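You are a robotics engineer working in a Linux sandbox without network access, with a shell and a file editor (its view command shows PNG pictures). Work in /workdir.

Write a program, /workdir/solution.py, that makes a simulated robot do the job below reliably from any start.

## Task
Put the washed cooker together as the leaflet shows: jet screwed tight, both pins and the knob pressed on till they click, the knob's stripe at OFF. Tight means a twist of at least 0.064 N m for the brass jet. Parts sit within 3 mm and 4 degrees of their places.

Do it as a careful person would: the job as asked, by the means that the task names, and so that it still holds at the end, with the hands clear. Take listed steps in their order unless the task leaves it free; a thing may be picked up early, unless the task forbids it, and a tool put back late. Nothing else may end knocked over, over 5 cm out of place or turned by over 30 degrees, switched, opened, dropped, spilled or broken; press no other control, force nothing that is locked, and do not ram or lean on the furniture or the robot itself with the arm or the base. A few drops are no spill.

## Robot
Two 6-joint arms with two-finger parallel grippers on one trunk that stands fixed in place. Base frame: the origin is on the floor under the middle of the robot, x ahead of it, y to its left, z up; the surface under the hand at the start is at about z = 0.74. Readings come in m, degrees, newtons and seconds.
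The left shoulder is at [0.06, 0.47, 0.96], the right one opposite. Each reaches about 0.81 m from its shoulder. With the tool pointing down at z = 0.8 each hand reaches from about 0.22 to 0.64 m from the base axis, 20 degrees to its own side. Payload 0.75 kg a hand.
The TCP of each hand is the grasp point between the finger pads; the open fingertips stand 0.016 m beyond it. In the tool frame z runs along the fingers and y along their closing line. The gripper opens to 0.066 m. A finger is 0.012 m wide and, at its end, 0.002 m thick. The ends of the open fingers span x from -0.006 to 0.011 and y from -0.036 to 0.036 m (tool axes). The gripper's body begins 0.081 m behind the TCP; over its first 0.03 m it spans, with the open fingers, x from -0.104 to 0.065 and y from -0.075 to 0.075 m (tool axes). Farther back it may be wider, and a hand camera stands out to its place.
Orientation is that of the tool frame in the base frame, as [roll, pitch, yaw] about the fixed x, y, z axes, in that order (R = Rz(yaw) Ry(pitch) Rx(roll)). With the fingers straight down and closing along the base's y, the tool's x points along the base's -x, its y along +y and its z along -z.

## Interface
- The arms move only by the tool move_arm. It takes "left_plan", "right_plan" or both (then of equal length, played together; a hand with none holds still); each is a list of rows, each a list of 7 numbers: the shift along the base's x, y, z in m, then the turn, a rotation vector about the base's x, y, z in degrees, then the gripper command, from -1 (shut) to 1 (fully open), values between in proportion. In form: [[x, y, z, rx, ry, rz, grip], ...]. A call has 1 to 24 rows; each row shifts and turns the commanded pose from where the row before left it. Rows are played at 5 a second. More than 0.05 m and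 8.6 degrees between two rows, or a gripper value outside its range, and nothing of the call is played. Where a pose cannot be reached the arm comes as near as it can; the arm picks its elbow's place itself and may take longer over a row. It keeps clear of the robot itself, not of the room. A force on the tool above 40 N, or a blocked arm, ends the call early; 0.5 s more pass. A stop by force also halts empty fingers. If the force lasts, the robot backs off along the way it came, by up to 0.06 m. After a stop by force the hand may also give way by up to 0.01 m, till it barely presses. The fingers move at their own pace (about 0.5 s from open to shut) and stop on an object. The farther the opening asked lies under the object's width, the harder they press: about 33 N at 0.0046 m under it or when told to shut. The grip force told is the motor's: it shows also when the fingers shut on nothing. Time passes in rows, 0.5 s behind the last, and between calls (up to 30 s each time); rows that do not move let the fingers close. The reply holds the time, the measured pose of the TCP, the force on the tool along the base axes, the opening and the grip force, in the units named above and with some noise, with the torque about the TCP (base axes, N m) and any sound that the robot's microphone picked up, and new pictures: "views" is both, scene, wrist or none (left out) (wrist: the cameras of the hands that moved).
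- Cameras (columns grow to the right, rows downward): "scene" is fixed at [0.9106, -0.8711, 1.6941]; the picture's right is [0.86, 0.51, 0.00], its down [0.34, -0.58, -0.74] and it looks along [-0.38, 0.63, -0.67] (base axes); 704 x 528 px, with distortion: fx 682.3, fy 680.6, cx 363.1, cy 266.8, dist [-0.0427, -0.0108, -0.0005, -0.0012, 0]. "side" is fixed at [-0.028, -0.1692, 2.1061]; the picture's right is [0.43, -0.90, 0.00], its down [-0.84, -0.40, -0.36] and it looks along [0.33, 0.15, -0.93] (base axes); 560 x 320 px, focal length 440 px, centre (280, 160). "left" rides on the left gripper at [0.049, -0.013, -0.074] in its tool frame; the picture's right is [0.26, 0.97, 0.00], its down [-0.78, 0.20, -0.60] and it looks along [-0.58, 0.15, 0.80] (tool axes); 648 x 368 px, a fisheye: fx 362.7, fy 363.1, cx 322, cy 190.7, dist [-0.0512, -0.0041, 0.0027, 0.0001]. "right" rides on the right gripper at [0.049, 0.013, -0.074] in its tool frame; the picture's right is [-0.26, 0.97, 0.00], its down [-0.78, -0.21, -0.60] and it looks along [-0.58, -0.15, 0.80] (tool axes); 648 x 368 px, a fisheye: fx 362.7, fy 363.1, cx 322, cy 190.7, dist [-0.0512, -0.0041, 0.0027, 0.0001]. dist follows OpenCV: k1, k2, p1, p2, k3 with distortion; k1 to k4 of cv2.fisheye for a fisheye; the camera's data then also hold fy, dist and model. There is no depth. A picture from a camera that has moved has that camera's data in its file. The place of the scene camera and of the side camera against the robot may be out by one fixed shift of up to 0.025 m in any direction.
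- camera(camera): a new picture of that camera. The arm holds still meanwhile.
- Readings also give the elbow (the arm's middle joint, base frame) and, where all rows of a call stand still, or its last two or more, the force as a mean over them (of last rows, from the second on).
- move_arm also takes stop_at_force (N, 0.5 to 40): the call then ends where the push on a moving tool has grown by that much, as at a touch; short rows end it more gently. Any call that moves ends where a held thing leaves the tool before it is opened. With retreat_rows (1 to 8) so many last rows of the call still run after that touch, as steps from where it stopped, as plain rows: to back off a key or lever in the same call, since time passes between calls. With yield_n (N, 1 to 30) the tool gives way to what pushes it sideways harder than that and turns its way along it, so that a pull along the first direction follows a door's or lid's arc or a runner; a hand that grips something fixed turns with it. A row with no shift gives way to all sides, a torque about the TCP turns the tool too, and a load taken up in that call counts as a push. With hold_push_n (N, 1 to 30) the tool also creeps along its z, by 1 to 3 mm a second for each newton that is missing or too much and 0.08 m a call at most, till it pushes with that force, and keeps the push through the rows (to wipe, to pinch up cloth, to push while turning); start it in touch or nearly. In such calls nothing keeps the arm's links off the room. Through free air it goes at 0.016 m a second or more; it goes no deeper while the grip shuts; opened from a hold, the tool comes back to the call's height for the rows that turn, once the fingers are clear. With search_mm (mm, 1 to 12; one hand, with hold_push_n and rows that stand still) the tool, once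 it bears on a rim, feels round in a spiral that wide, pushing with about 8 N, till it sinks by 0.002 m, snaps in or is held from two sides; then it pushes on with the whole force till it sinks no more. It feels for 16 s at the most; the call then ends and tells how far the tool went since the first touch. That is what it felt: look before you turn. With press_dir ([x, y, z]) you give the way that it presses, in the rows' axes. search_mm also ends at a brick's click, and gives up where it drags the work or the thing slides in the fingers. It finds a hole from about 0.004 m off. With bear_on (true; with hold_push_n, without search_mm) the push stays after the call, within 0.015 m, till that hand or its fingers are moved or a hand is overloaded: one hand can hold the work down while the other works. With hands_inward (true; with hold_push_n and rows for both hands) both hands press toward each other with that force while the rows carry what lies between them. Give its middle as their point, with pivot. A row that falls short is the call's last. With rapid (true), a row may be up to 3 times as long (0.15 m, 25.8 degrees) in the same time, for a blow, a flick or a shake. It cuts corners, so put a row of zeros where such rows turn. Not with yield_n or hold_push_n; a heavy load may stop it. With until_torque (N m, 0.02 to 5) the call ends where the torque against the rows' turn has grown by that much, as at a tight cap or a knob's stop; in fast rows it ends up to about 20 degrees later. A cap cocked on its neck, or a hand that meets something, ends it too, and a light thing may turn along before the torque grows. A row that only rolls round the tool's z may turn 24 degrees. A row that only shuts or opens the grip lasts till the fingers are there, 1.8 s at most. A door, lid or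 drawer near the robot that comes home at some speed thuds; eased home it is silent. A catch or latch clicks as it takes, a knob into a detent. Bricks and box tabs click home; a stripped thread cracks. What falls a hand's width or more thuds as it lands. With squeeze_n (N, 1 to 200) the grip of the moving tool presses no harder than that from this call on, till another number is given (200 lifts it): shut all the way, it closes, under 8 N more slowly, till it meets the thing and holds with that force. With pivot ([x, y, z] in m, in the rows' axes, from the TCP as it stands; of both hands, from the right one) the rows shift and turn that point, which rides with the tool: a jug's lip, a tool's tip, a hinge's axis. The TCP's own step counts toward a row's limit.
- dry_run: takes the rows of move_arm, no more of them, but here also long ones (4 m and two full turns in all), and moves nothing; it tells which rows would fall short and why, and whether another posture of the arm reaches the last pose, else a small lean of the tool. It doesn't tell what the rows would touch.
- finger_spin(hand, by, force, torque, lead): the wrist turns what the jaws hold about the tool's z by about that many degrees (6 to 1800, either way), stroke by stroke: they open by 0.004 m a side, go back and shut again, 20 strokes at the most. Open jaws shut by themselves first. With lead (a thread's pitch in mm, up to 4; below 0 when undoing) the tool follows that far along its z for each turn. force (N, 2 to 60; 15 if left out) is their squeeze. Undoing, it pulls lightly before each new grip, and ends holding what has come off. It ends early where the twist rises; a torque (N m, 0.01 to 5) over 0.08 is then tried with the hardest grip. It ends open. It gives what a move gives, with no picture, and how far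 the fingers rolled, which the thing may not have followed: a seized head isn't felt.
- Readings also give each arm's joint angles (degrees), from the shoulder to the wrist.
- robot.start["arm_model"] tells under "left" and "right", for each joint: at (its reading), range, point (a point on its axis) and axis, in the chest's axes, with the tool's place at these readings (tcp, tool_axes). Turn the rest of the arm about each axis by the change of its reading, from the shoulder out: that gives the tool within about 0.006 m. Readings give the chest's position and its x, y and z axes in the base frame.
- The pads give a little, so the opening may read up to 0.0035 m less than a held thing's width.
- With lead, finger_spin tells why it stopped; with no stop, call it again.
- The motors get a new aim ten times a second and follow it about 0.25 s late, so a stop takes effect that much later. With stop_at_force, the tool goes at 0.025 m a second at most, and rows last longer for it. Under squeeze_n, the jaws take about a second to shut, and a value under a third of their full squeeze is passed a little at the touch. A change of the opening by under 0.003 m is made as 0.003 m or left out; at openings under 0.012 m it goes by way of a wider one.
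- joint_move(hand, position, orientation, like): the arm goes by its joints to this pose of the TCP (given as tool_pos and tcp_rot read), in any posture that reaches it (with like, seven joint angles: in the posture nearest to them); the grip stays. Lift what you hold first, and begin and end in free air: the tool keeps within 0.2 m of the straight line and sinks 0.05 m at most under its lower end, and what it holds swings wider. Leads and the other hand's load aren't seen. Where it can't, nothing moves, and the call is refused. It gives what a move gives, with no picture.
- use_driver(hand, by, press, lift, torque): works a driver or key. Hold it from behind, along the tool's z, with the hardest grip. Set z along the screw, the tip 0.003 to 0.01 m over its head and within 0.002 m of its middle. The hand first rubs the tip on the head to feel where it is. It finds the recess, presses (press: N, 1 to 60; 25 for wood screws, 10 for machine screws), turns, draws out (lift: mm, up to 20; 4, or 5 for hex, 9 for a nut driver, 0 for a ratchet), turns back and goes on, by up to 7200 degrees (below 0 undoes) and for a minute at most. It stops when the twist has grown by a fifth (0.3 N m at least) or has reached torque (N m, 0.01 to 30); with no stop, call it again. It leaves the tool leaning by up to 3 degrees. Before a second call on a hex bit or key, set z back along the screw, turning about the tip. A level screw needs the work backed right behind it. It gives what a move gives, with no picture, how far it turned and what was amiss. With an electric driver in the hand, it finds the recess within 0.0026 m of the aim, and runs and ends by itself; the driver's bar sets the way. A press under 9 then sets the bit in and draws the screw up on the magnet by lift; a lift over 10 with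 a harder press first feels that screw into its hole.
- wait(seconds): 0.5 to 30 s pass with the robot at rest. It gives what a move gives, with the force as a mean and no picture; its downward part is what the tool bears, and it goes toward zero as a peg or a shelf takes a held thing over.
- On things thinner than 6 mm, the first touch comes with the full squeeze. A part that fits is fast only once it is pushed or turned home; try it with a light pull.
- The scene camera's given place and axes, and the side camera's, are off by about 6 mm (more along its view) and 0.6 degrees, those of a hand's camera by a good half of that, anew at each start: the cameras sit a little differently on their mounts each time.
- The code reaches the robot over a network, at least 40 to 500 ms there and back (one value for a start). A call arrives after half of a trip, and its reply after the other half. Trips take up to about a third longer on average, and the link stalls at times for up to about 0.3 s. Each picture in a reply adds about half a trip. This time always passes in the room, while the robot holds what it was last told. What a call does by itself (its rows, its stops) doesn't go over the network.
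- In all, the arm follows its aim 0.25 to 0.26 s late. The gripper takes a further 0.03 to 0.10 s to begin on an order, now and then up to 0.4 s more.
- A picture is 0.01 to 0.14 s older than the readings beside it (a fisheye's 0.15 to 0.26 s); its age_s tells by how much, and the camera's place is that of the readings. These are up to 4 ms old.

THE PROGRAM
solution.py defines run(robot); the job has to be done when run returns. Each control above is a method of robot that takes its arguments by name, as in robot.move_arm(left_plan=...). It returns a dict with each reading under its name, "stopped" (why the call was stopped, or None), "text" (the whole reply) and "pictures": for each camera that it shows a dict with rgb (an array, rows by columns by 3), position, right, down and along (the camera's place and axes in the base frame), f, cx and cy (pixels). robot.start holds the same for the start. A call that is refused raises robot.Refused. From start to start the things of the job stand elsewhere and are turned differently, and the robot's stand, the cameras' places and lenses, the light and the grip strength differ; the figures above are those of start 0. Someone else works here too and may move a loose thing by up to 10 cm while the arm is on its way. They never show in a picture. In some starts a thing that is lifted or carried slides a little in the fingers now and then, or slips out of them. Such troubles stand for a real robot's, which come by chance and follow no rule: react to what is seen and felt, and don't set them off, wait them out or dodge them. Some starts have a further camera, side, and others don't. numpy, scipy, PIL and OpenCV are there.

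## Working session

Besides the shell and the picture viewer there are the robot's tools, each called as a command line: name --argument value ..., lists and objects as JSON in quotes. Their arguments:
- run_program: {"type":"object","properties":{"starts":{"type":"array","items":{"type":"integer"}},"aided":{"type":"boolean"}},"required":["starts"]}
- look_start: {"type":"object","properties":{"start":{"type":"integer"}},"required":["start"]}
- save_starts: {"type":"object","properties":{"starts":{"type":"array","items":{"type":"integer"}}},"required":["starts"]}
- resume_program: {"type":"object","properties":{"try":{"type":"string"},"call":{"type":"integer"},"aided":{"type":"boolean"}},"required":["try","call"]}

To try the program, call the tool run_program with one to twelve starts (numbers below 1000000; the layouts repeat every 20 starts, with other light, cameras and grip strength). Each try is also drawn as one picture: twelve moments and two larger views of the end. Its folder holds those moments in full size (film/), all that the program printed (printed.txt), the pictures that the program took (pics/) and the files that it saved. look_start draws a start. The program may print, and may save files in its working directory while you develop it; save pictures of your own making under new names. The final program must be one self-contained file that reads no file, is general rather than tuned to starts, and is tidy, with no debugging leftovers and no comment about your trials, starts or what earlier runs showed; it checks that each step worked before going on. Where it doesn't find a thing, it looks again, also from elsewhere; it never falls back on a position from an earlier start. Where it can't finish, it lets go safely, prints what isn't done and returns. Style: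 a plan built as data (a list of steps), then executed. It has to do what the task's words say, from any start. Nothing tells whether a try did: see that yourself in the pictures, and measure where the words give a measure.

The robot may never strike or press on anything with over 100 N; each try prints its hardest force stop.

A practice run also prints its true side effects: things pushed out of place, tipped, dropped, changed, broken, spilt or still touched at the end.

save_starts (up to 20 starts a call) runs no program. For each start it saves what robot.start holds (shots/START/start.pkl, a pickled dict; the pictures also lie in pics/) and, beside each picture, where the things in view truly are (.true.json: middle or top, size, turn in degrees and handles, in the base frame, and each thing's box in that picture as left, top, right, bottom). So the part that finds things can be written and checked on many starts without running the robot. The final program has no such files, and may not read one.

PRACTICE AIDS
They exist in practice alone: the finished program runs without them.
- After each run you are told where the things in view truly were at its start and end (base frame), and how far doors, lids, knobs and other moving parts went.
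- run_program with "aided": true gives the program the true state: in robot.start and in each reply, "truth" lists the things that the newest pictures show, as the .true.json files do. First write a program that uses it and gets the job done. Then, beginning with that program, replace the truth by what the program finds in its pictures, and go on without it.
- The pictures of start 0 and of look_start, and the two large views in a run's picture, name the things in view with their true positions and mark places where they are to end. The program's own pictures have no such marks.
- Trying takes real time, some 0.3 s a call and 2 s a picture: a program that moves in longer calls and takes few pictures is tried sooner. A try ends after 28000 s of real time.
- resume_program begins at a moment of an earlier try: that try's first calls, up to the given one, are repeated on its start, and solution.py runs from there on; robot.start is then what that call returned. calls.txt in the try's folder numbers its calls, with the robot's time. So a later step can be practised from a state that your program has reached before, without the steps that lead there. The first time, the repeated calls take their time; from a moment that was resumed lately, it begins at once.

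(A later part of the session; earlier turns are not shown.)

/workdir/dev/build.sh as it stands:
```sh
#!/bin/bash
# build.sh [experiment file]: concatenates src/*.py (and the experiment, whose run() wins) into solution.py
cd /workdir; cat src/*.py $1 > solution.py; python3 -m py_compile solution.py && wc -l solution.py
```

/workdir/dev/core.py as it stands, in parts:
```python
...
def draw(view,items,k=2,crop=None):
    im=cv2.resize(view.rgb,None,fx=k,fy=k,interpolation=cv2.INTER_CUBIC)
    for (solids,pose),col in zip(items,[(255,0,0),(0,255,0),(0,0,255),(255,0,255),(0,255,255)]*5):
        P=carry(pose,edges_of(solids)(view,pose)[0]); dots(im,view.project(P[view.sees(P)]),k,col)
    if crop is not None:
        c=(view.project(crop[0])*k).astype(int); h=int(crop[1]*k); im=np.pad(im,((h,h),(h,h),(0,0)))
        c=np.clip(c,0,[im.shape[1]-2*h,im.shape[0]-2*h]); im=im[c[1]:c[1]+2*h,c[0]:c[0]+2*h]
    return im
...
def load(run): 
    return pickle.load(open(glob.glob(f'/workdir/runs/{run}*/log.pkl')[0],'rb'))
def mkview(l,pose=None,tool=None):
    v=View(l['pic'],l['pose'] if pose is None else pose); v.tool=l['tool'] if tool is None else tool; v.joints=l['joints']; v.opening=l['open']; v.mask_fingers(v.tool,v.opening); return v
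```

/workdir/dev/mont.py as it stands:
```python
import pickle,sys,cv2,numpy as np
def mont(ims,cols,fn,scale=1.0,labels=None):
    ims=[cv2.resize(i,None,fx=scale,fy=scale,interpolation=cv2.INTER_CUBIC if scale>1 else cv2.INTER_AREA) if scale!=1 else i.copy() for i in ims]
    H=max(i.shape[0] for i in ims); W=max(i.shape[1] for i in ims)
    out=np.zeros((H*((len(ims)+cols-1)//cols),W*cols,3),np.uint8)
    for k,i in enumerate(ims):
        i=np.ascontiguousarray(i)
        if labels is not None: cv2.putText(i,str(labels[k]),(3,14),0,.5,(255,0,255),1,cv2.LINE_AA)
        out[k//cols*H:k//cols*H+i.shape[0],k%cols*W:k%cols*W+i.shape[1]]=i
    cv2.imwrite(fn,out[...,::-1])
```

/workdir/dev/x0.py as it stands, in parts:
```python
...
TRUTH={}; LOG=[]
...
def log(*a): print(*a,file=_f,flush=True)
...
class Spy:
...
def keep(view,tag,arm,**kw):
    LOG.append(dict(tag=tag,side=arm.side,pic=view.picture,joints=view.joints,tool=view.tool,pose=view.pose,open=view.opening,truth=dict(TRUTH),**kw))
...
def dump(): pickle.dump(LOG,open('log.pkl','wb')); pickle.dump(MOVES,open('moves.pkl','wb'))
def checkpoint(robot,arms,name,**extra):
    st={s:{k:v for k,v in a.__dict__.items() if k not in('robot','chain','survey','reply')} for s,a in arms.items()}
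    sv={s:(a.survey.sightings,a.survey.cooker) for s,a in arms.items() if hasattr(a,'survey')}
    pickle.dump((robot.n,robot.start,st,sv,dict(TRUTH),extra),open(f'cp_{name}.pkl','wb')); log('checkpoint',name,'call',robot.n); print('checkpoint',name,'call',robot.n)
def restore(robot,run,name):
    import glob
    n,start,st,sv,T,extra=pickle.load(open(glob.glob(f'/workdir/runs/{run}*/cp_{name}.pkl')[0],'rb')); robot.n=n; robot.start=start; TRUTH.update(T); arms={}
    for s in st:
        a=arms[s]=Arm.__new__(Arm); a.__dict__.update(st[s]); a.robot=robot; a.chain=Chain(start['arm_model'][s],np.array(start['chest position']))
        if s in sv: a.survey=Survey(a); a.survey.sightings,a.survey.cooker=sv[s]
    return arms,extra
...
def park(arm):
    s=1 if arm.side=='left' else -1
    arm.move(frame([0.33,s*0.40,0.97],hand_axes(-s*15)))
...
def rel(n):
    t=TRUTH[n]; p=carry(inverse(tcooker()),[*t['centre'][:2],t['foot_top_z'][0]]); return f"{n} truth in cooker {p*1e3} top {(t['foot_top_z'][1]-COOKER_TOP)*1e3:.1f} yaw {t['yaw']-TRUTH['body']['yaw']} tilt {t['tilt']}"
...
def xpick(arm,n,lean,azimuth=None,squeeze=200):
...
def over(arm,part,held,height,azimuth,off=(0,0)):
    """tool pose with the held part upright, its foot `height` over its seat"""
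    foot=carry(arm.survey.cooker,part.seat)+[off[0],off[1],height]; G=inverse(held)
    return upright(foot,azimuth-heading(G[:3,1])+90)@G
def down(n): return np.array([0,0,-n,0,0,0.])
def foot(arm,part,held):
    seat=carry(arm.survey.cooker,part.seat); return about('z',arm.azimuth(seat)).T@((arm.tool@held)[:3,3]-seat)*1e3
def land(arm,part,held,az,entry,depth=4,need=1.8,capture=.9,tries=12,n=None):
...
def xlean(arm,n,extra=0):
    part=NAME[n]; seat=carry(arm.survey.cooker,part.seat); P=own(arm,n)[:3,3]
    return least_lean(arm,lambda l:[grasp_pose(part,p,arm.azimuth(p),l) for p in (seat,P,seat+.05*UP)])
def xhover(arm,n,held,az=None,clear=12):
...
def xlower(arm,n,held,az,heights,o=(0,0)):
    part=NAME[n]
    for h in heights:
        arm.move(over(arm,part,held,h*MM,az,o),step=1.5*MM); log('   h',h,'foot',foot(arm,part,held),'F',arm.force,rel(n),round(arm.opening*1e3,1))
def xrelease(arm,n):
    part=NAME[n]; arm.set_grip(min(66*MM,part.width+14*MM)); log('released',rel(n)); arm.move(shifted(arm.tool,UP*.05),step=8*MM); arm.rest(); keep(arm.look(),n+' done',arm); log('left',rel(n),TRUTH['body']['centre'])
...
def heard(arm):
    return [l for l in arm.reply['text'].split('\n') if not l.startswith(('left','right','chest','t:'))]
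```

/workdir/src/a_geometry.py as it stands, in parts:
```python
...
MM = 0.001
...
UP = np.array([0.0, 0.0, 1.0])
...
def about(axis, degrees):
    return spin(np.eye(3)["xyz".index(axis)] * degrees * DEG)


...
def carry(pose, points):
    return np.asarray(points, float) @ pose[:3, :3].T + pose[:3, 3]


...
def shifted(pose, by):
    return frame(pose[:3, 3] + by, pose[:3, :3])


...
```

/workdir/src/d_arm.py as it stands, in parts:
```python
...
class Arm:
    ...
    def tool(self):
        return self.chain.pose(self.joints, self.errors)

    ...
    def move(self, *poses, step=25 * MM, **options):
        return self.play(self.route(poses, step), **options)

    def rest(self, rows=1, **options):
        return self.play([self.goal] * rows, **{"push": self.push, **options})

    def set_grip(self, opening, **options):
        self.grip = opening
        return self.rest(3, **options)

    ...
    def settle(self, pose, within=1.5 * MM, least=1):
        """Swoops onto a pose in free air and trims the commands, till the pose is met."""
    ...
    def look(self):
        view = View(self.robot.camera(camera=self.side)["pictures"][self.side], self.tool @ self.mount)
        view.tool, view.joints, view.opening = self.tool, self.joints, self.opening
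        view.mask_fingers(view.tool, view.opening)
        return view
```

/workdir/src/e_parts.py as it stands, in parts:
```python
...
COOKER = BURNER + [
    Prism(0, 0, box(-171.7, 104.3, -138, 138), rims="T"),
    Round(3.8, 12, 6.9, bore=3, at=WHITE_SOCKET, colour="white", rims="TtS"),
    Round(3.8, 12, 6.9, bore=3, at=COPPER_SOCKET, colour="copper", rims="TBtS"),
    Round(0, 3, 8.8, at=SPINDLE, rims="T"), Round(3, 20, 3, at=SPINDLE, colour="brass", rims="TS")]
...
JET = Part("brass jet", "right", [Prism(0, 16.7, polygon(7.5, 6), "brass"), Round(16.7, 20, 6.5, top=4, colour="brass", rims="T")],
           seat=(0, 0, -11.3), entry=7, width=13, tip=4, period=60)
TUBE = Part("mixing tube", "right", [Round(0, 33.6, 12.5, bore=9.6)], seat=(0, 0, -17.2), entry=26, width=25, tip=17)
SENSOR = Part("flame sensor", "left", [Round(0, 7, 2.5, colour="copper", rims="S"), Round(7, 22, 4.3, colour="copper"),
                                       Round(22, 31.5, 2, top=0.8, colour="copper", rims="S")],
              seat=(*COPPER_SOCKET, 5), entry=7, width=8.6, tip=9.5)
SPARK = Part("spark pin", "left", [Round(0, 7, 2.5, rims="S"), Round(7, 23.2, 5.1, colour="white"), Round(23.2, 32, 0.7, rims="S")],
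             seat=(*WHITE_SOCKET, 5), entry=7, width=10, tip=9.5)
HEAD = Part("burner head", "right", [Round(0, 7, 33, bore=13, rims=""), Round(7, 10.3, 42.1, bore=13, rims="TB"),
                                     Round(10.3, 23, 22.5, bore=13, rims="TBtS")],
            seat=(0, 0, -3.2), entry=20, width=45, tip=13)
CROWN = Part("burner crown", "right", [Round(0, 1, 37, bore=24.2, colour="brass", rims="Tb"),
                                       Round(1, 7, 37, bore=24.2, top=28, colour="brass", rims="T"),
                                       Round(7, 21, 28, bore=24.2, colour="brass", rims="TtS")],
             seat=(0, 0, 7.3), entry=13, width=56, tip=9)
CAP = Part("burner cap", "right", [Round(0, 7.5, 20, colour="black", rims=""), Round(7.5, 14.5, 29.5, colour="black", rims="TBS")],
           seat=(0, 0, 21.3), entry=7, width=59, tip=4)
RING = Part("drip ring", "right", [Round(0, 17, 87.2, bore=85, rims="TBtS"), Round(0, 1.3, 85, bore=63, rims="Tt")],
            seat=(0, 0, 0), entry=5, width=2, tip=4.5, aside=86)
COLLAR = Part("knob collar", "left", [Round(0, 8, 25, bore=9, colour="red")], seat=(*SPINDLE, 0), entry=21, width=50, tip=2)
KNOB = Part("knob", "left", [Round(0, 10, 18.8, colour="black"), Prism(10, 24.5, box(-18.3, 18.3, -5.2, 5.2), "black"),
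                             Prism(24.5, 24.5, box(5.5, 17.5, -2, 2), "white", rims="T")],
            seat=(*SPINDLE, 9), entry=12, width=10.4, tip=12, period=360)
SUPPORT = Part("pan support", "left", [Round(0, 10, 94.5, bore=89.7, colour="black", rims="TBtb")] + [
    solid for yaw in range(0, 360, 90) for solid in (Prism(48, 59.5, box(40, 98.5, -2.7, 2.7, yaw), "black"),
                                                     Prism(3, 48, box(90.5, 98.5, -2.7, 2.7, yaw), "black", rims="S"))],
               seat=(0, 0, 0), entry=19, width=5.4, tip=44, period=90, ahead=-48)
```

View /workdir/tmp/a.png

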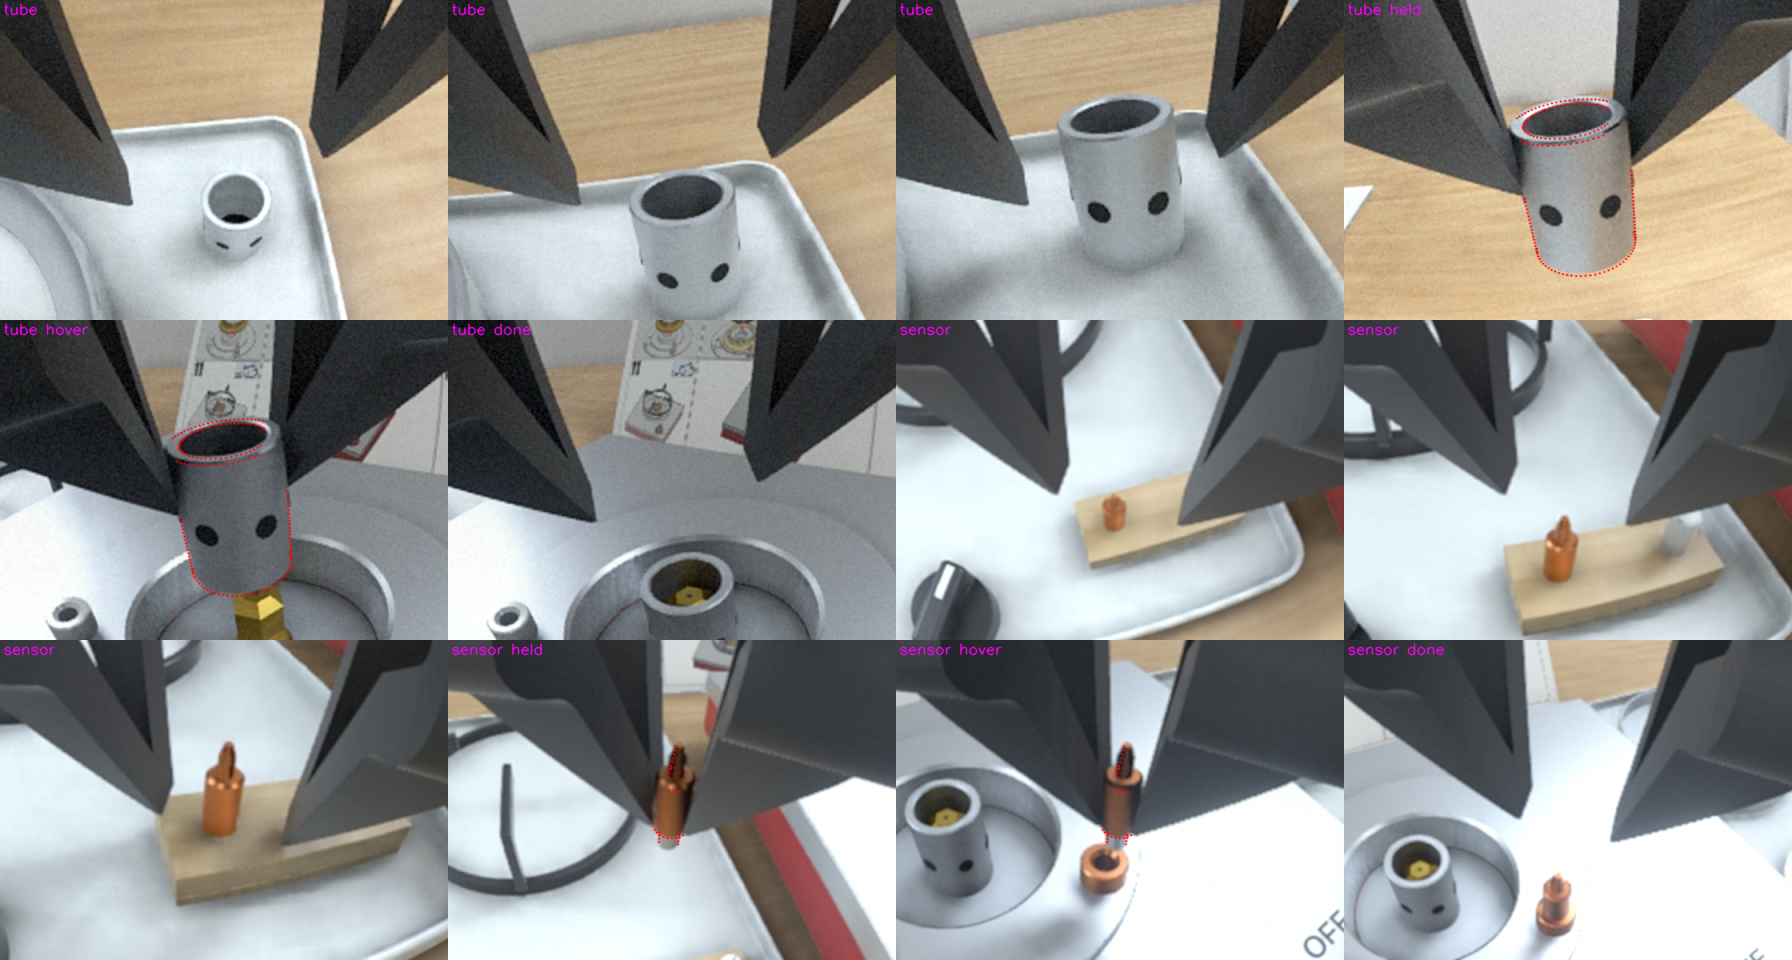

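```bash
cd /workdir/dev; cat shapefit.py; cat > z.py <<'EOF'
from core import *
NAME={'jet':JET,'tube':TUBE,'sensor':SENSOR,'spark':SPARK,'head':HEAD,'crown':CROWN,'cap':CAP,'ring':RING,'collar':COLLAR,'knob':KNOB,'supp':SUPPORT}
L=[l for l in load(sys.argv[1]) if 'pic' in l and l['tag'] not in('cooker','fingers')]
L=[L[int(i)] for i in sys.argv[2].split(',')]; h=int(sys.argv[3]) if len(sys.argv)>3 else 70
ims=[]
for l in L:
    v=mkview(l); v.rgb=(255*(v.rgb/np.percentile(v.rgb,99.5)).clip(0,1)**.75).astype(np.uint8); n=l['tag'].split()[0]
    items=[(NAME[n].solids,v.tool@l['held'])] if 'held' in l and n in NAME else []
    items+=[(NAME[n].solids,l['at'])] if 'at' in l else []
    items+=[(COOKER,l['cooker'])] if 'cooker' in l else []
    c=l['at'][:3,3]+.01*UP if 'at' in l else carry(v.tool,[0.003,0,.018])
    ims.append(draw(v,items,300/h,(c,h))[::-1,::-1])
mont(ims,min(3,len(ims)),'/workdir/tmp/a.png',.8,labels=[l['tag'] for l in L])
EOF
python3 z.py 022 8,9,10
```

```text
from core import *
np.set_printoptions(precision=1)
def recal(L,start):
    arms={s:FakeArm(s,start) for s in ('right','left')}; out={}; C=[l for l in L if l['tag']=='calib'][0]
    for s,a in arms.items():
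        S=Survey(a); a.mount=C['mount'][s]
        for l in L:
            if l['tag']=='cooker' and l['side']==s: S.add(mkview(l),Fit(l['fit'][0],information=l['fit'][1]))
        a.cooker=getattr(S,'cooker')
    return arms
def view_of(l,arms):
    a=arms[l['side']]; T=a.chain.pose(l['joints'],a.errors); return mkview(l,T@a.mount,T)
SH=dict(
head=(lambda p:[Round(0,p[0],30,rims=''),Round(p[0],p[1],p[2],rims='TB'),Round(p[1],p[3],p[2],top=p[4],bore=p[5],rims='b'),Round(p[3],p[6],p[4],bore=p[5],rims='TBtS')],[6,9,42,12,22.5,13,23]),
crown=(lambda p:[Round(0,p[0],p[1],bore=p[4],rims='Tb'),Round(p[0],p[2],p[1],top=p[3],bore=p[4],rims='T'),Round(p[2],p[5],p[3],bore=p[4],rims='TtS')],[1.5,37,9,28,24,21]),
cap=(lambda p:[Round(0,p[0],p[1],rims='BS'),Round(p[0],p[2],p[3],rims='TBS')],[7,22,15,29.5]),
jet=(lambda p:[Prism(0,p[0],polygon(p[1],6)@about('z',p[4]*10)[:2,:2].T),Prism(p[2],p[2],polygon(p[3],6)@about('z',p[4]*10)[:2,:2].T,rims='T')],[16,7.5,20,4,0]),
tube=(lambda p:[Round(0,p[0],p[1],bore=p[2])],[34,12.5,10]),
ring=(lambda p:[Round(0,p[0],p[1],bore=p[2],rims='TBtS'),Round(0,p[3],p[2],bore=p[4],rims='Tt')],[18,87,85,2,64]),
spark=(lambda p:[Round(7,p[0],p[1]),Round(p[0],p[2],p[3],rims='S')],[24,5,32,.7]),
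sensor=(lambda p:[Round(7,p[0],p[1]),Round(p[0],p[2],p[3],top=p[4],rims='S')],[24,4.5,32,2,1.2]),
knob=(lambda p:[Round(0,p[0],p[1]),Prism(p[0],p[2],box(-p[3],p[3],-p[4],p[4])),Prism(p[2],p[2],box(p[5],p[6],-p[7],p[7]),rims='T')],[11,19,25,18,5,4,17,1.8]),
collar=(lambda p:[Round(0,p[0],p[1],bore=p[2])],[9,25,9]),
supp=(lambda p:[Round(0,p[0],p[1],bore=p[2],rims='TBtb')]+[s for a in (0,90,180,270) for s in (Prism(p[3],p[4],box(p[5],p[6],-p[7],p[7],a)),Prism(p[9],p[3],box(p[8],p[6],-p[7],p[7],a),rims='S'))],[7,95,89,48,60,40,99,2.5,89,0]))
def tpose(t): return upright([t['centre'][0],t['centre'][1],t['foot_top_z'][0]],t['yaw']+90)
def locate(vs,solids,P):
    sh=lattice(1.5*MM,25*MM,25*MM,0); sc=0
    for v in vs:
        p,w=outline(solids,P,v.eye,2*MM); sc=sc+v.scan(carry(P,p),w@P[:3,:3].T,sh,2.)
    return max([fit_shape(vs,solids,shifted(P,sh[k]),spread(3,3,.4,.2,.2,3)) for k in peaks(sh,sc,.003,3)],key=lambda f:f.matched)
def score(vs,solids,P):
    tot=0;n=0
    for v in vs:
        f=fit_shape([v],solids,P,spread(.3,.3,.2,.1,.1,.3),(3,2)); tot+=f.matched; n+=f.expected
    return tot/max(n,1)
if __name__=='__main__':
  L=load('012'); arms=recal(L,0); T=truth(0); ims=[]
  for n in sys.argv[1:]:
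    vs=[view_of(l,arms) for l in L if l['tag']==n]; f,p=SH[n]; p=np.array(p,float); a=arms['right' if n in 'head crown cap jet tube ring' else 'left']
    P=a.cooker@inverse(true_cooker(T['body']))@tpose(T[n]); P=upright([*P[:2,3],T[n]['foot_top_z'][0]],yaw_of(P)); fit=locate(vs,f(p),P); Q=fit.pose; best=score(vs,f(p),Q)
    for st in (2,1,1,.5,.5,.25):
        for i in range(len(p)):
            for d in (st,-st):
                q=p.copy(); q[i]+=d
                if q[i]<=0 and n!='jet': continue
                s=score(vs,f(q),Q)
                if s>best: best,p=s,q
        Q=fit_shape(vs,f(p),upright(Q[:3,3],yaw_of(Q)),spread(3,3,.4,.2,.2,3),(3,2,2)).pose; best=score(vs,f(p),Q)
    g=gap(P,Q); print(n,p,round(best,2),g[:3]*1e3,g[3:]/DEG)
    for v in vs:
        v.rgb=(255*(v.rgb/v.rgb.max())**.7).astype(np.uint8); h=max(T[n]['size'])*.62*363/np.linalg.norm(v.eye-Q[:3,3])+4; k=190/h
        ims.append(draw(v,[(f(p),Q)],k,(carry(Q,[0,0,T[n]['size'][2]/2]),h)))
  mont(ims,6,'../tmp/a.png',.8)
```

View /workdir/tmp/a.png

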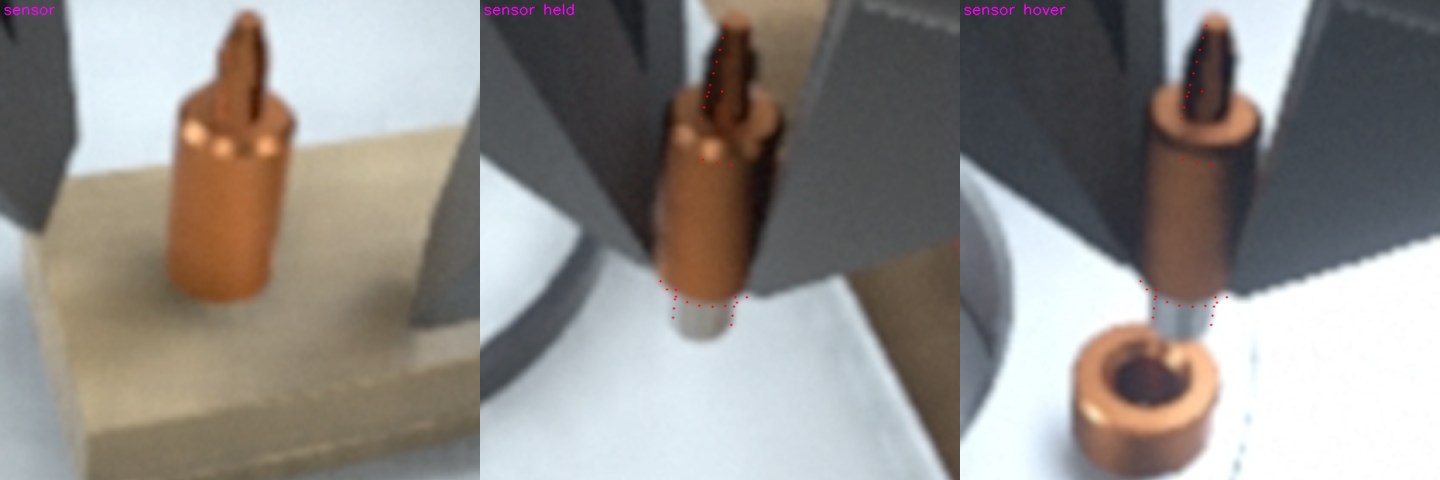

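```bash
cd /workdir/dev; cat > x1.py <<'EOF'

def run(robot):
    robot=Spy(robot)
    try:
        arms,X=restore(robot,'022','sensor_in'); arm=arms['left']; held=X['held']; az=X['az']; n='sensor'
        R=about('z',az)
        for f in (3,6,12):
            arm.move(over(arm,SENSOR,held,1*MM,az),push=down(f)); log('  push',f,'foot',foot(arm,SENSOR,held),'F',arm.force,rel(n),heard(arm),round(arm.opening*1e3,1))
        for r in (1,2,3,4,5,6):
            arm.move(over(arm,SENSOR,held,1*MM,az,(R@[r*MM,0,0])[:2]),push=down(6)); log('  out',r,'foot',foot(arm,SENSOR,held),'F',arm.force,rel(n),heard(arm),round(arm.opening*1e3,1),TRUTH['body']['centre'])
        arm.set_grip(20*MM,push=down(0)); log('open',rel(n))
        arm.move(over(arm,SENSOR,held,3*MM,az)); arm.set_grip(0); log('regrip',rel(n))
        for r in (2,4,6):
            arm.move(over(arm,SENSOR,held,3*MM,az,(R@[0,r*MM,0])[:2])); log('  side',r,'foot',foot(arm,SENSOR,held),'F',arm.force,rel(n),heard(arm),round(arm.opening*1e3,1),TRUTH['body']['centre'])
        arm.set_grip(20*MM); log('open',rel(n))
        arm.move(over(arm,SENSOR,held,3*MM,az)); arm.set_grip(0); log('regrip',rel(n))
        for f in (3,6,9,12,15,18):
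            arm.rest(1,push=down(-f)); log('  pull',f,'foot',foot(arm,SENSOR,held),'F',arm.force,rel(n),heard(arm),round(arm.opening*1e3,1),TRUTH['body']['centre'])
            if foot(arm,SENSOR,held)[2]>8: break
    finally: dump()
EOF
cat x0.py x1.py > /tmp/x.py; ./build.sh /tmp/x.py
```

```text
963 solution.py
```

resume_program --try "022_start0" --call 255 --aided true

```text
start 0: the program ran to its end; ended at 476 s after 24 calls; force stops 0; side effects: hob sensor is still touched; picture: runs/023_start0/film.png
truly, at the start (base frame, m): spare cooker body middle [0.495, 0.034, 0.785], turned -93.0 degrees; mixing tube middle [0.63, -0.381, 0.761], turned -91.0 degrees; burner head middle [0.415, -0.189, 0.755], turned -91.0 degrees; brass burner crown middle [0.414, -0.291, 0.754], turned -91.0 degrees; burner cap middle [0.466, -0.377, 0.751], turned -91.0 degrees; drip ring middle [0.584, -0.241, 0.753], turned -91.0 degrees; spare pan support middle [0.573, 0.329, 0.774], turned -89.0 degrees; knob collar middle [0.4, 0.415, 0.748], turned -89.0 degrees; brass jet middle [0.551, -0.38, 0.754], turned 89.0 degrees; spare cooker knob middle [0.378, 0.347, 0.756], turned -121.0 degrees; spark pin middle [0.402, 0.232, 0.765], turned 91.0 degrees; flame sensor middle [0.401, 0.272, 0.765], turned 91.0 degrees; pin block middle [0.402, 0.252, 0.75], turned -89.0 degrees; pan support tray middle [0.519, 0.329, 0.747], turned -89.0 degrees; burner tray middle [0.522, -0.277, 0.747], turned -91.0 degrees
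truly, at the end (base frame, m): spare cooker body middle [0.495, 0.034, 0.785], turned -93.0 degrees; mixing tube middle [0.519, 0.033, 0.809], turned -56.0 degrees; burner head middle [0.415, -0.189, 0.755], turned -91.0 degrees; brass burner crown middle [0.414, -0.291, 0.754], turned -91.0 degrees; burner cap middle [0.466, -0.377, 0.751], turned -91.0 degrees; drip ring middle [0.584, -0.241, 0.753], turned -91.0 degrees; spare pan support middle [0.573, 0.329, 0.774], turned -89.0 degrees; knob collar middle [0.4, 0.415, 0.748], turned -89.0 degrees; brass jet middle [0.52, 0.033, 0.81], turned -172.0 degrees; spare cooker knob middle [0.378, 0.347, 0.756], turned -121.0 degrees; flame sensor middle [0.49, -0.011, 0.864], turned 24.0 degrees; burner tray middle [0.522, -0.277, 0.747], turned -91.0 degrees; pin block middle [0.401, 0.252, 0.75], turned -90.0 degrees; cooker leaflet middle [0.81, 0.049, 0.873], turned -92.0 degrees; pan support tray middle [0.519, 0.329, 0.747], turned -89.0 degrees
```

```bash
cd /workdir; cat runs/023_start0/log.txt | cut -c1-300
```

```text
  push 3 foot [-1.5  0.1  3.6] F [0.3 1.3 7.8] sensor truth in cooker [-38.9 -34.8  10.5] top 44.5 yaw 177.0 tilt 9 [] 7.6
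  call 257 {'heard': 'snap'}
  push 6 foot [-1.1  0.2  0.2] F [-4.1  6.8  7.9] sensor truth in cooker [-38.9 -34.8  10.5] top 44.5 yaw 177.0 tilt 9 ['heard: snap'] 7.6
  push 12 foot [-1.1  0.2 -0.4] F [ 3.7 -3.7 13.7] sensor truth in cooker [-38.9 -34.8  10.5] top 44.5 yaw 177.0 tilt 9 [] 7.6
  out 1 foot [-0.9  0.  -0.4] F [-6.3 10.2  7.2] sensor truth in cooker [-38.9 -34.8  10.5] top 44.5 yaw 177.0 tilt 9 [] 7.6 [0.495, 0.034, 0.785]
  out 2 foot [-0.9 -0.  -0.5] F [-6.8  9.9  6.4] sensor truth in cooker [-38.9 -34.8  10.5] top 44.5 yaw 177.0 tilt 9 [] 7.6 [0.495, 0.034, 0.785]
  out 3 foot [-0.9  0.1 -0.5] F [-7.9 11.6  6.7] sensor truth in cooker [-38.9 -34.8  10.5] top 44.5 yaw 177.0 tilt 9 [] 7.6 [0.495, 0.034, 0.785]
  out 4 foot [-0.8 -0.  -0.5] F [-9.7 13.7  8.7] sensor truth in cooker [-38.9 -34.8  10.5] top 44.5 yaw 177.0 tilt 9 [] 7.6 [0.495, 0.034, 0.785]
  out 5 foot [-0.8 -0.1 -0.4] F [-11.9  15.8   8.2] sensor truth in cooker [-38.9 -34.8  10.5] top 44.5 yaw 177.0 tilt 9 [] 7.6 [0.495, 0.034, 0.785]
  out 6 foot [-0.7  0.  -0.5] F [-13.4  17.3   9.6] sensor truth in cooker [-38.9 -34.8  10.5] top 44.5 yaw 177.0 tilt 9 [] 7.6 [0.495, 0.034, 0.785]
open sensor truth in cooker [-38.9 -34.8  10.5] top 44.5 yaw 177.0 tilt 9
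regrip sensor truth in cooker [-38.9 -34.8  10.5] top 44.5 yaw 177.0 tilt 9
  side 2 foot [-0.1 -0.2  0.5] F [ 4.9 -6.9  0.1] sensor truth in cooker [-38.9 -34.8  10.5] top 44.5 yaw 177.0 tilt 9 [] 7.6 [0.495, 0.034, 0.785]
  side 4 foot [ 0.  -0.2  0.6] F [  9.1 -12.    1.8] sensor truth in cooker [-38.9 -34.8  10.5] top 44.5 yaw 177.0 tilt 9 [] 7.6 [0.495, 0.034, 0.785]
  side 6 foot [-0.1 -0.2  0.6] F [  9.  -12.7   0. ] sensor truth in cooker [-38.9 -34.8  10.5] top 44.5 yaw 177.0 tilt 9 [] 7.6 [0.495, 0.034, 0.785]
open sensor truth in cooker [-38.9 -34.8  10.5] top 44.5 yaw 177.0 tilt 9
regrip sensor truth in cooker [-38.9 -34.8  10.5] top 44.5 yaw 177.0 tilt 9
  pull 3 foot [-1.  -0.   0.3] F [ 5.6 -6.3 -0.6] sensor truth in cooker [-38.9 -34.8  10.5] top 44.5 yaw 177.0 tilt 9 [] 7.6 [0.495, 0.034, 0.785]
  pull 6 foot [-0.8 -0.   0.3] F [-1.5  1.  -2.2] sensor truth in cooker [-38.9 -34.8  10.5] top 44.5 yaw 177.0 tilt 9 [] 7.6 [0.495, 0.034, 0.785]
  pull 9 foot [-0.7 -0.   0.4] F [-2.8  3.5 -3. ] sensor truth in cooker [-38.9 -34.8  10.5] top 44.5 yaw 177.0 tilt 9 [] 7.6 [0.495, 0.034, 0.785]
  pull 12 foot [-0.6  0.   0.8] F [ 4.8 -6.3 -2.5] sensor truth in cooker [-38.9 -34.8  10.5] top 44.5 yaw 177.0 tilt 9 [] 7.6 [0.495, 0.034, 0.785]
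  pull 15 foot [0.  0.1 2.2] F [ 4.  -5.1 -8.2] sensor truth in cooker [-38.9 -34.8  10.5] top 44.5 yaw 177.0 tilt 9 [] 7.6 [0.495, 0.034, 0.785]
  call 279 {'heard': 'pop'}
  pull 18 foot [14.6  1.3 33.1] F [ 4.1 -4.9 -2.1] sensor truth in cooker [-38.9 -34.8  10.5] top 44.5 yaw 177.0 tilt 9 ['heard: pop'] 7.6 [0.495, 0.034, 0.785]
```

```bash
cd /workdir/dev; cat > x1.py <<'EOF'

def pin_try(robot,arms,n,part,held,az):
    arm=arms['left']
    ok=land(arm,part,held,az,7,n=n,tries=8); arm.rest(); keep(arm.look(),n+' landed',arm,held=held,cooker=arm.survey.cooker); log('landed',ok,rel(n)); checkpoint(robot,arms,n+'_in',held=held,az=az)
    return ok
def pin_push(arm,n,part,held,az):
    for f in (3,6,9,12,15,18,21,24,27):
        arm.move(over(arm,part,held,1*MM,az),push=down(f)); log('  push',f,'foot',foot(arm,part,held),'F',arm.force,rel(n),heard(arm),round(arm.opening*1e3,1))
        if heard(arm): break
    arm.rest(2,push=down(0)); keep(arm.look(),n+' snapped',arm,held=held,cooker=arm.survey.cooker); xrelease(arm,n)
def run(robot):
    robot=Spy(robot)
    try:
        arms,X=restore(robot,'022','sensor_in'); arm=arms['left']; held=X['held']; az=X['az']; n='sensor'
        keep(arm.look(),n+' landed',arm,held=held,cooker=arm.survey.cooker); pin_push(arm,n,SENSOR,held,az)
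        n='spark'; lean=xlean(arm,n); log(n,'lean',lean)
        held=xpick(arm,n,lean); az=xhover(arm,n,held); checkpoint(robot,arms,n,held=held,az=az)
        if pin_try(robot,arms,n,SPARK,held,az): pin_push(arm,n,SPARK,held,az)
        arm.move(shifted(arm.tool,UP*.05)); park(arm); arm=arms['right']; checkpoint(robot,arms,'pins')
        for n in ('head','crown','cap','ring'):
            part=NAME[n]; lean=xlean(arm,n); log(n,'lean',lean)
            held=xpick(arm,n,lean); az=xhover(arm,n,held,clear=12 if n!='ring' else 40); checkpoint(robot,arms,n,held=held,az=az)
            e=part.entry/MM; arm.settle(over(arm,part,held,(e+5)*MM,az),.9*MM,2)
            xlower(arm,n,held,az,np.r_[np.arange(e+1,-1,-4),-2,-5]); xrelease(arm,n)
        checkpoint(robot,arms,'burner')
    finally: dump()
EOF
cat x0.py x1.py > /tmp/x.py; ./build.sh /tmp/x.py
```

```text
969 solution.py
```

resume_program --try "022_start0" --call 255 --aided true

```text
start 0: the program crashed; ended at 604 s after 90 calls; force stops 0; side effects: hob spark is still touched; picture: runs/024_start0/film.png
truly, at the start (base frame, m): spare cooker body middle [0.495, 0.034, 0.785], turned -93.0 degrees; mixing tube middle [0.63, -0.381, 0.761], turned -91.0 degrees; burner head middle [0.415, -0.189, 0.755], turned -91.0 degrees; brass burner crown middle [0.414, -0.291, 0.754], turned -91.0 degrees; burner cap middle [0.466, -0.377, 0.751], turned -91.0 degrees; drip ring middle [0.584, -0.241, 0.753], turned -91.0 degrees; spare pan support middle [0.573, 0.329, 0.774], turned -89.0 degrees; knob collar middle [0.4, 0.415, 0.748], turned -89.0 degrees; brass jet middle [0.551, -0.38, 0.754], turned 89.0 degrees; spare cooker knob middle [0.378, 0.347, 0.756], turned -121.0 degrees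; spark pin middle [0.402, 0.232, 0.765], turned 91.0 degrees; flame sensor middle [0.401, 0.272, 0.765], turned 91.0 degrees; pin block middle [0.402, 0.252, 0.75], turned -89.0 degrees; pan support tray middle [0.519, 0.329, 0.747], turned -89.0 degrees; burner tray middle [0.522, -0.277, 0.747], turned -91.0 degrees
truly, at the end (base frame, m): spare cooker body middle [0.496, 0.039, 0.785], turned -93.0 degrees; mixing tube middle [0.521, 0.038, 0.809], turned -60.0 degrees; burner head middle [0.456, -0.152, 0.763], turned -97.0 degrees; brass burner crown middle [0.414, -0.291, 0.754], turned -91.0 degrees; burner cap middle [0.466, -0.377, 0.751], turned -91.0 degrees; drip ring middle [0.584, -0.241, 0.753], turned -91.0 degrees; spare pan support middle [0.573, 0.329, 0.774], turned -89.0 degrees; knob collar middle [0.4, 0.415, 0.748], turned -89.0 degrees; brass jet middle [0.521, 0.038, 0.81], turned -174.0 degrees; spare cooker knob middle [0.378, 0.347, 0.756], turned -121.0 degrees; spark pin middle [0.324, 0.415, 0.964], turned 119.0 degrees; flame sensor middle [0.482, 0.003, 0.831], turned 24.0 degrees; burner tray middle [0.522, -0.277, 0.747], turned -91.0 degrees; pin block middle [0.398, 0.252, 0.75], turned -91.0 degrees; pan support tray middle [0.519, 0.329, 0.747], turned -89.0 degrees
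checkpoint spark call 283
checkpoint spark_in call 304
checkpoint pins call 306
checkpoint head call 325
Traceback (most recent call last):
  File "solution.py", line 965, in run
    held=xpick(arm,n,lean); az=xhover(arm,n,held,clear=12 if n!='ring' else 40); checkpoint(robot,arms,n,held=held,az=az)
  File "solution.py", line 878, in xpick
    G=grasp_pose(part,fit.pose[:3,3],az,lean); H=shifted(G,UP*(part.height-part.tip+6*MM))
  File "solution.py", line 780, in grasp_pose
    axes = hand_axes(azimuth, lean)
  File "solution.py", line 416, in hand_axes
    return about("z", azimuth) @ about("y", 180 - lean)
                                            ~~~~^~~~~~
TypeError: unsupported operand type(s) for -: 'int' and 'NoneType'
```

```bash
cd /workdir; cat runs/024_start0/log.txt | cut -c1-200 | grep -v "^  \["; python3 dev/show.py 024
```

```text
  push 3 foot [-1.2  0.2  3.6] F [-0.3  1.4  9.2] sensor truth in cooker [-37.8 -35.7   9.5] top 42.5 yaw 117.0 tilt 7 [] 7.6
  call 258 {'heard': 'snap'}
  push 6 foot [-1.1  0.1  0.5] F [-4.3  6.   7.6] sensor truth in cooker [-37.8 -35.7   6.5] top 39.5 yaw 117.0 tilt 7 ['heard: snap'] 7.6
released sensor truth in cooker [-37.8 -35.7   5.5] top 38.5 yaw 117.0 tilt 6
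left sensor truth in cooker [-37.8 -35.7   5.5] top 38.5 yaw 117.0 tilt 6 [0.495, 0.034, 0.785]
spark lean 6
spark look1 [ 1.1 -0.5  0.4 -0.  -0.   0. ] 0.83
spark look2 [ 1.3 -0.3  0.4 -0.  -0.1  0. ] 0.79
spark look3 [-0.9  0.3  1.1  0.  -0.2  0. ] 0.58
spark held [-0.   0.1 -0.3  0.9  1.5  0. ] 0.47 truth [ 0.3  0.5 -0.2] 1
spark held [-0.3  0.3 -0.   1.3  1.7  0. ] 0.52 truth [-0.5  0.2  0.6] 0
cooker refit [ 0.4  0.   0.8 -0.8 -0.2  0.2] 92 0.64
checkpoint spark call 283
  try 0 aim [0. 0.] foot [-0.8  0.2  6.3] spark truth in cooker [-37.7  38.4  11.5] top 44.5 yaw 181.0 tilt 5
  try 1 aim [0.5 0. ] foot [-0.8  0.   6. ] spark truth in cooker [-37.7  38.4  11.5] top 44.5 yaw 181.0 tilt 5
  try 2 aim [0.5 0. ] foot [-0.5  0.2  7.6] spark truth in cooker [-37.7  38.4  13.5] top 46.5 yaw 182.0 tilt 5
  try 3 aim [0.8 0. ] foot [-0.9 -0.   6.1] spark truth in cooker [-37.7  38.4  11.5] top 44.5 yaw 182.0 tilt 5
  try 4 aim [0.8 0. ] foot [-0.2  0.3  5.8] spark truth in cooker [-37.7  37.4  12.5] top 44.5 yaw 182.0 tilt 3
  try 5 aim [ 0.8 -0.2] foot [0.2 0.2 7.4] spark truth in cooker [-37.7  37.4  13.5] top 46.5 yaw 182.0 tilt 4
  try 6 aim [ 1.  -0.2] foot [0.6 0.1 5.6] spark truth in cooker [-37.7  37.4  12.5] top 44.5 yaw 182.0 tilt 1
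  try 7 aim [ 1.  -0.5] foot [0.8 0.1 5.7] spark truth in cooker [-36.7  37.4  12.5] top 44.5 yaw 182.0 tilt 0
landed False spark truth in cooker [-38.7  38.3  17.5] top 49.5 yaw 182.0 tilt 1
checkpoint spark_in call 304
checkpoint pins call 306
head lean 38
head look1 [ 0.9 -1.5 -0.1  0.1 -0.3 -0. ] 0.79
head look2 [ 0.6 -1.7  0.7 -0.  -0.2  0. ] 0.68
head look3 [-0.5  0.2 -0.1 -0.1  0.2 -0. ] 0.66
head held [ 0.2  0.   0.3  0.3 -0.   0. ] 0.67 truth [-1.9  1.3 -5.1] 4
  call 322 move_arm STOP stopped in row 7 (right hand): the held thing left the tool; the commanded pose is now the measured one
head held [ 0.  -0.5 -0.6 -0.4  0.7 -0. ] 0.11 truth [ -62.6 -194.6 -107.5] 13
cooker refit [ 2.   3.9 -0.1  0.1  0.1  0.4] 30 0.64
checkpoint head call 325
   h 21.0 foot [ 1.7 -0.8 24.2] F [-0.5  0.   3.6] head truth in cooker [ -54.6 -192.8  -67.5] top -24.5 yaw -4.0 tilt 13 0.0
   h 17.0 foot [ 1.9 -1.2 20.5] F [1.4 2.3 3. ] head truth in cooker [ -54.6 -192.8  -67.5] top -24.5 yaw -4.0 tilt 13 0.0
   h 13.0 foot [ 1.8 -1.2 15.9] F [0.5 1.6 2.4] head truth in cooker [ -54.6 -192.8  -67.5] top -24.5 yaw -4.0 tilt 13 0.0
   h 9.0 foot [ 0.9 -1.  11.5] F [-0.1 -0.9  3.2] head truth in cooker [ -54.6 -192.8  -67.5] top -24.5 yaw -4.0 tilt 13 0.0
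   h 5.0 foot [ 1.1 -1.7  7.4] F [ 0.  -0.6  2.1] head truth in cooker [ -54.6 -192.8  -67.5] top -24.5 yaw -4.0 tilt 13 0.0
   h 1.0 foot [ 1.2 -1.8  4. ] F [-0.3  0.   3.3] head truth in cooker [ -54.6 -192.8  -67.5] top -24.5 yaw -4.0 tilt 13 0.0
   h -2.0 foot [ 1.7 -1.7  1.5] F [-1.1 -1.2  3.1] head truth in cooker [ -54.6 -192.8  -67.5] top -24.5 yaw -4.0 tilt 13 0.0
   h -5.0 foot [ 3.  -2.2  0.8] F [-0.7 -0.8  4. ] head truth in cooker [ -54.6 -192.8  -67.5] top -24.5 yaw -4.0 tilt 13 0.0
released head truth in cooker [ -54.6 -192.8  -67.5] top -24.5 yaw -4.0 tilt 13
left head truth in cooker [ -54.6 -192.8  -67.5] top -24.5 yaw -4.0 tilt 13 [0.496, 0.039, 0.785]
crown lean None
crown look1 [-3.5 -0.1  3.5  0.2 -1.   0. ] 0.84
```

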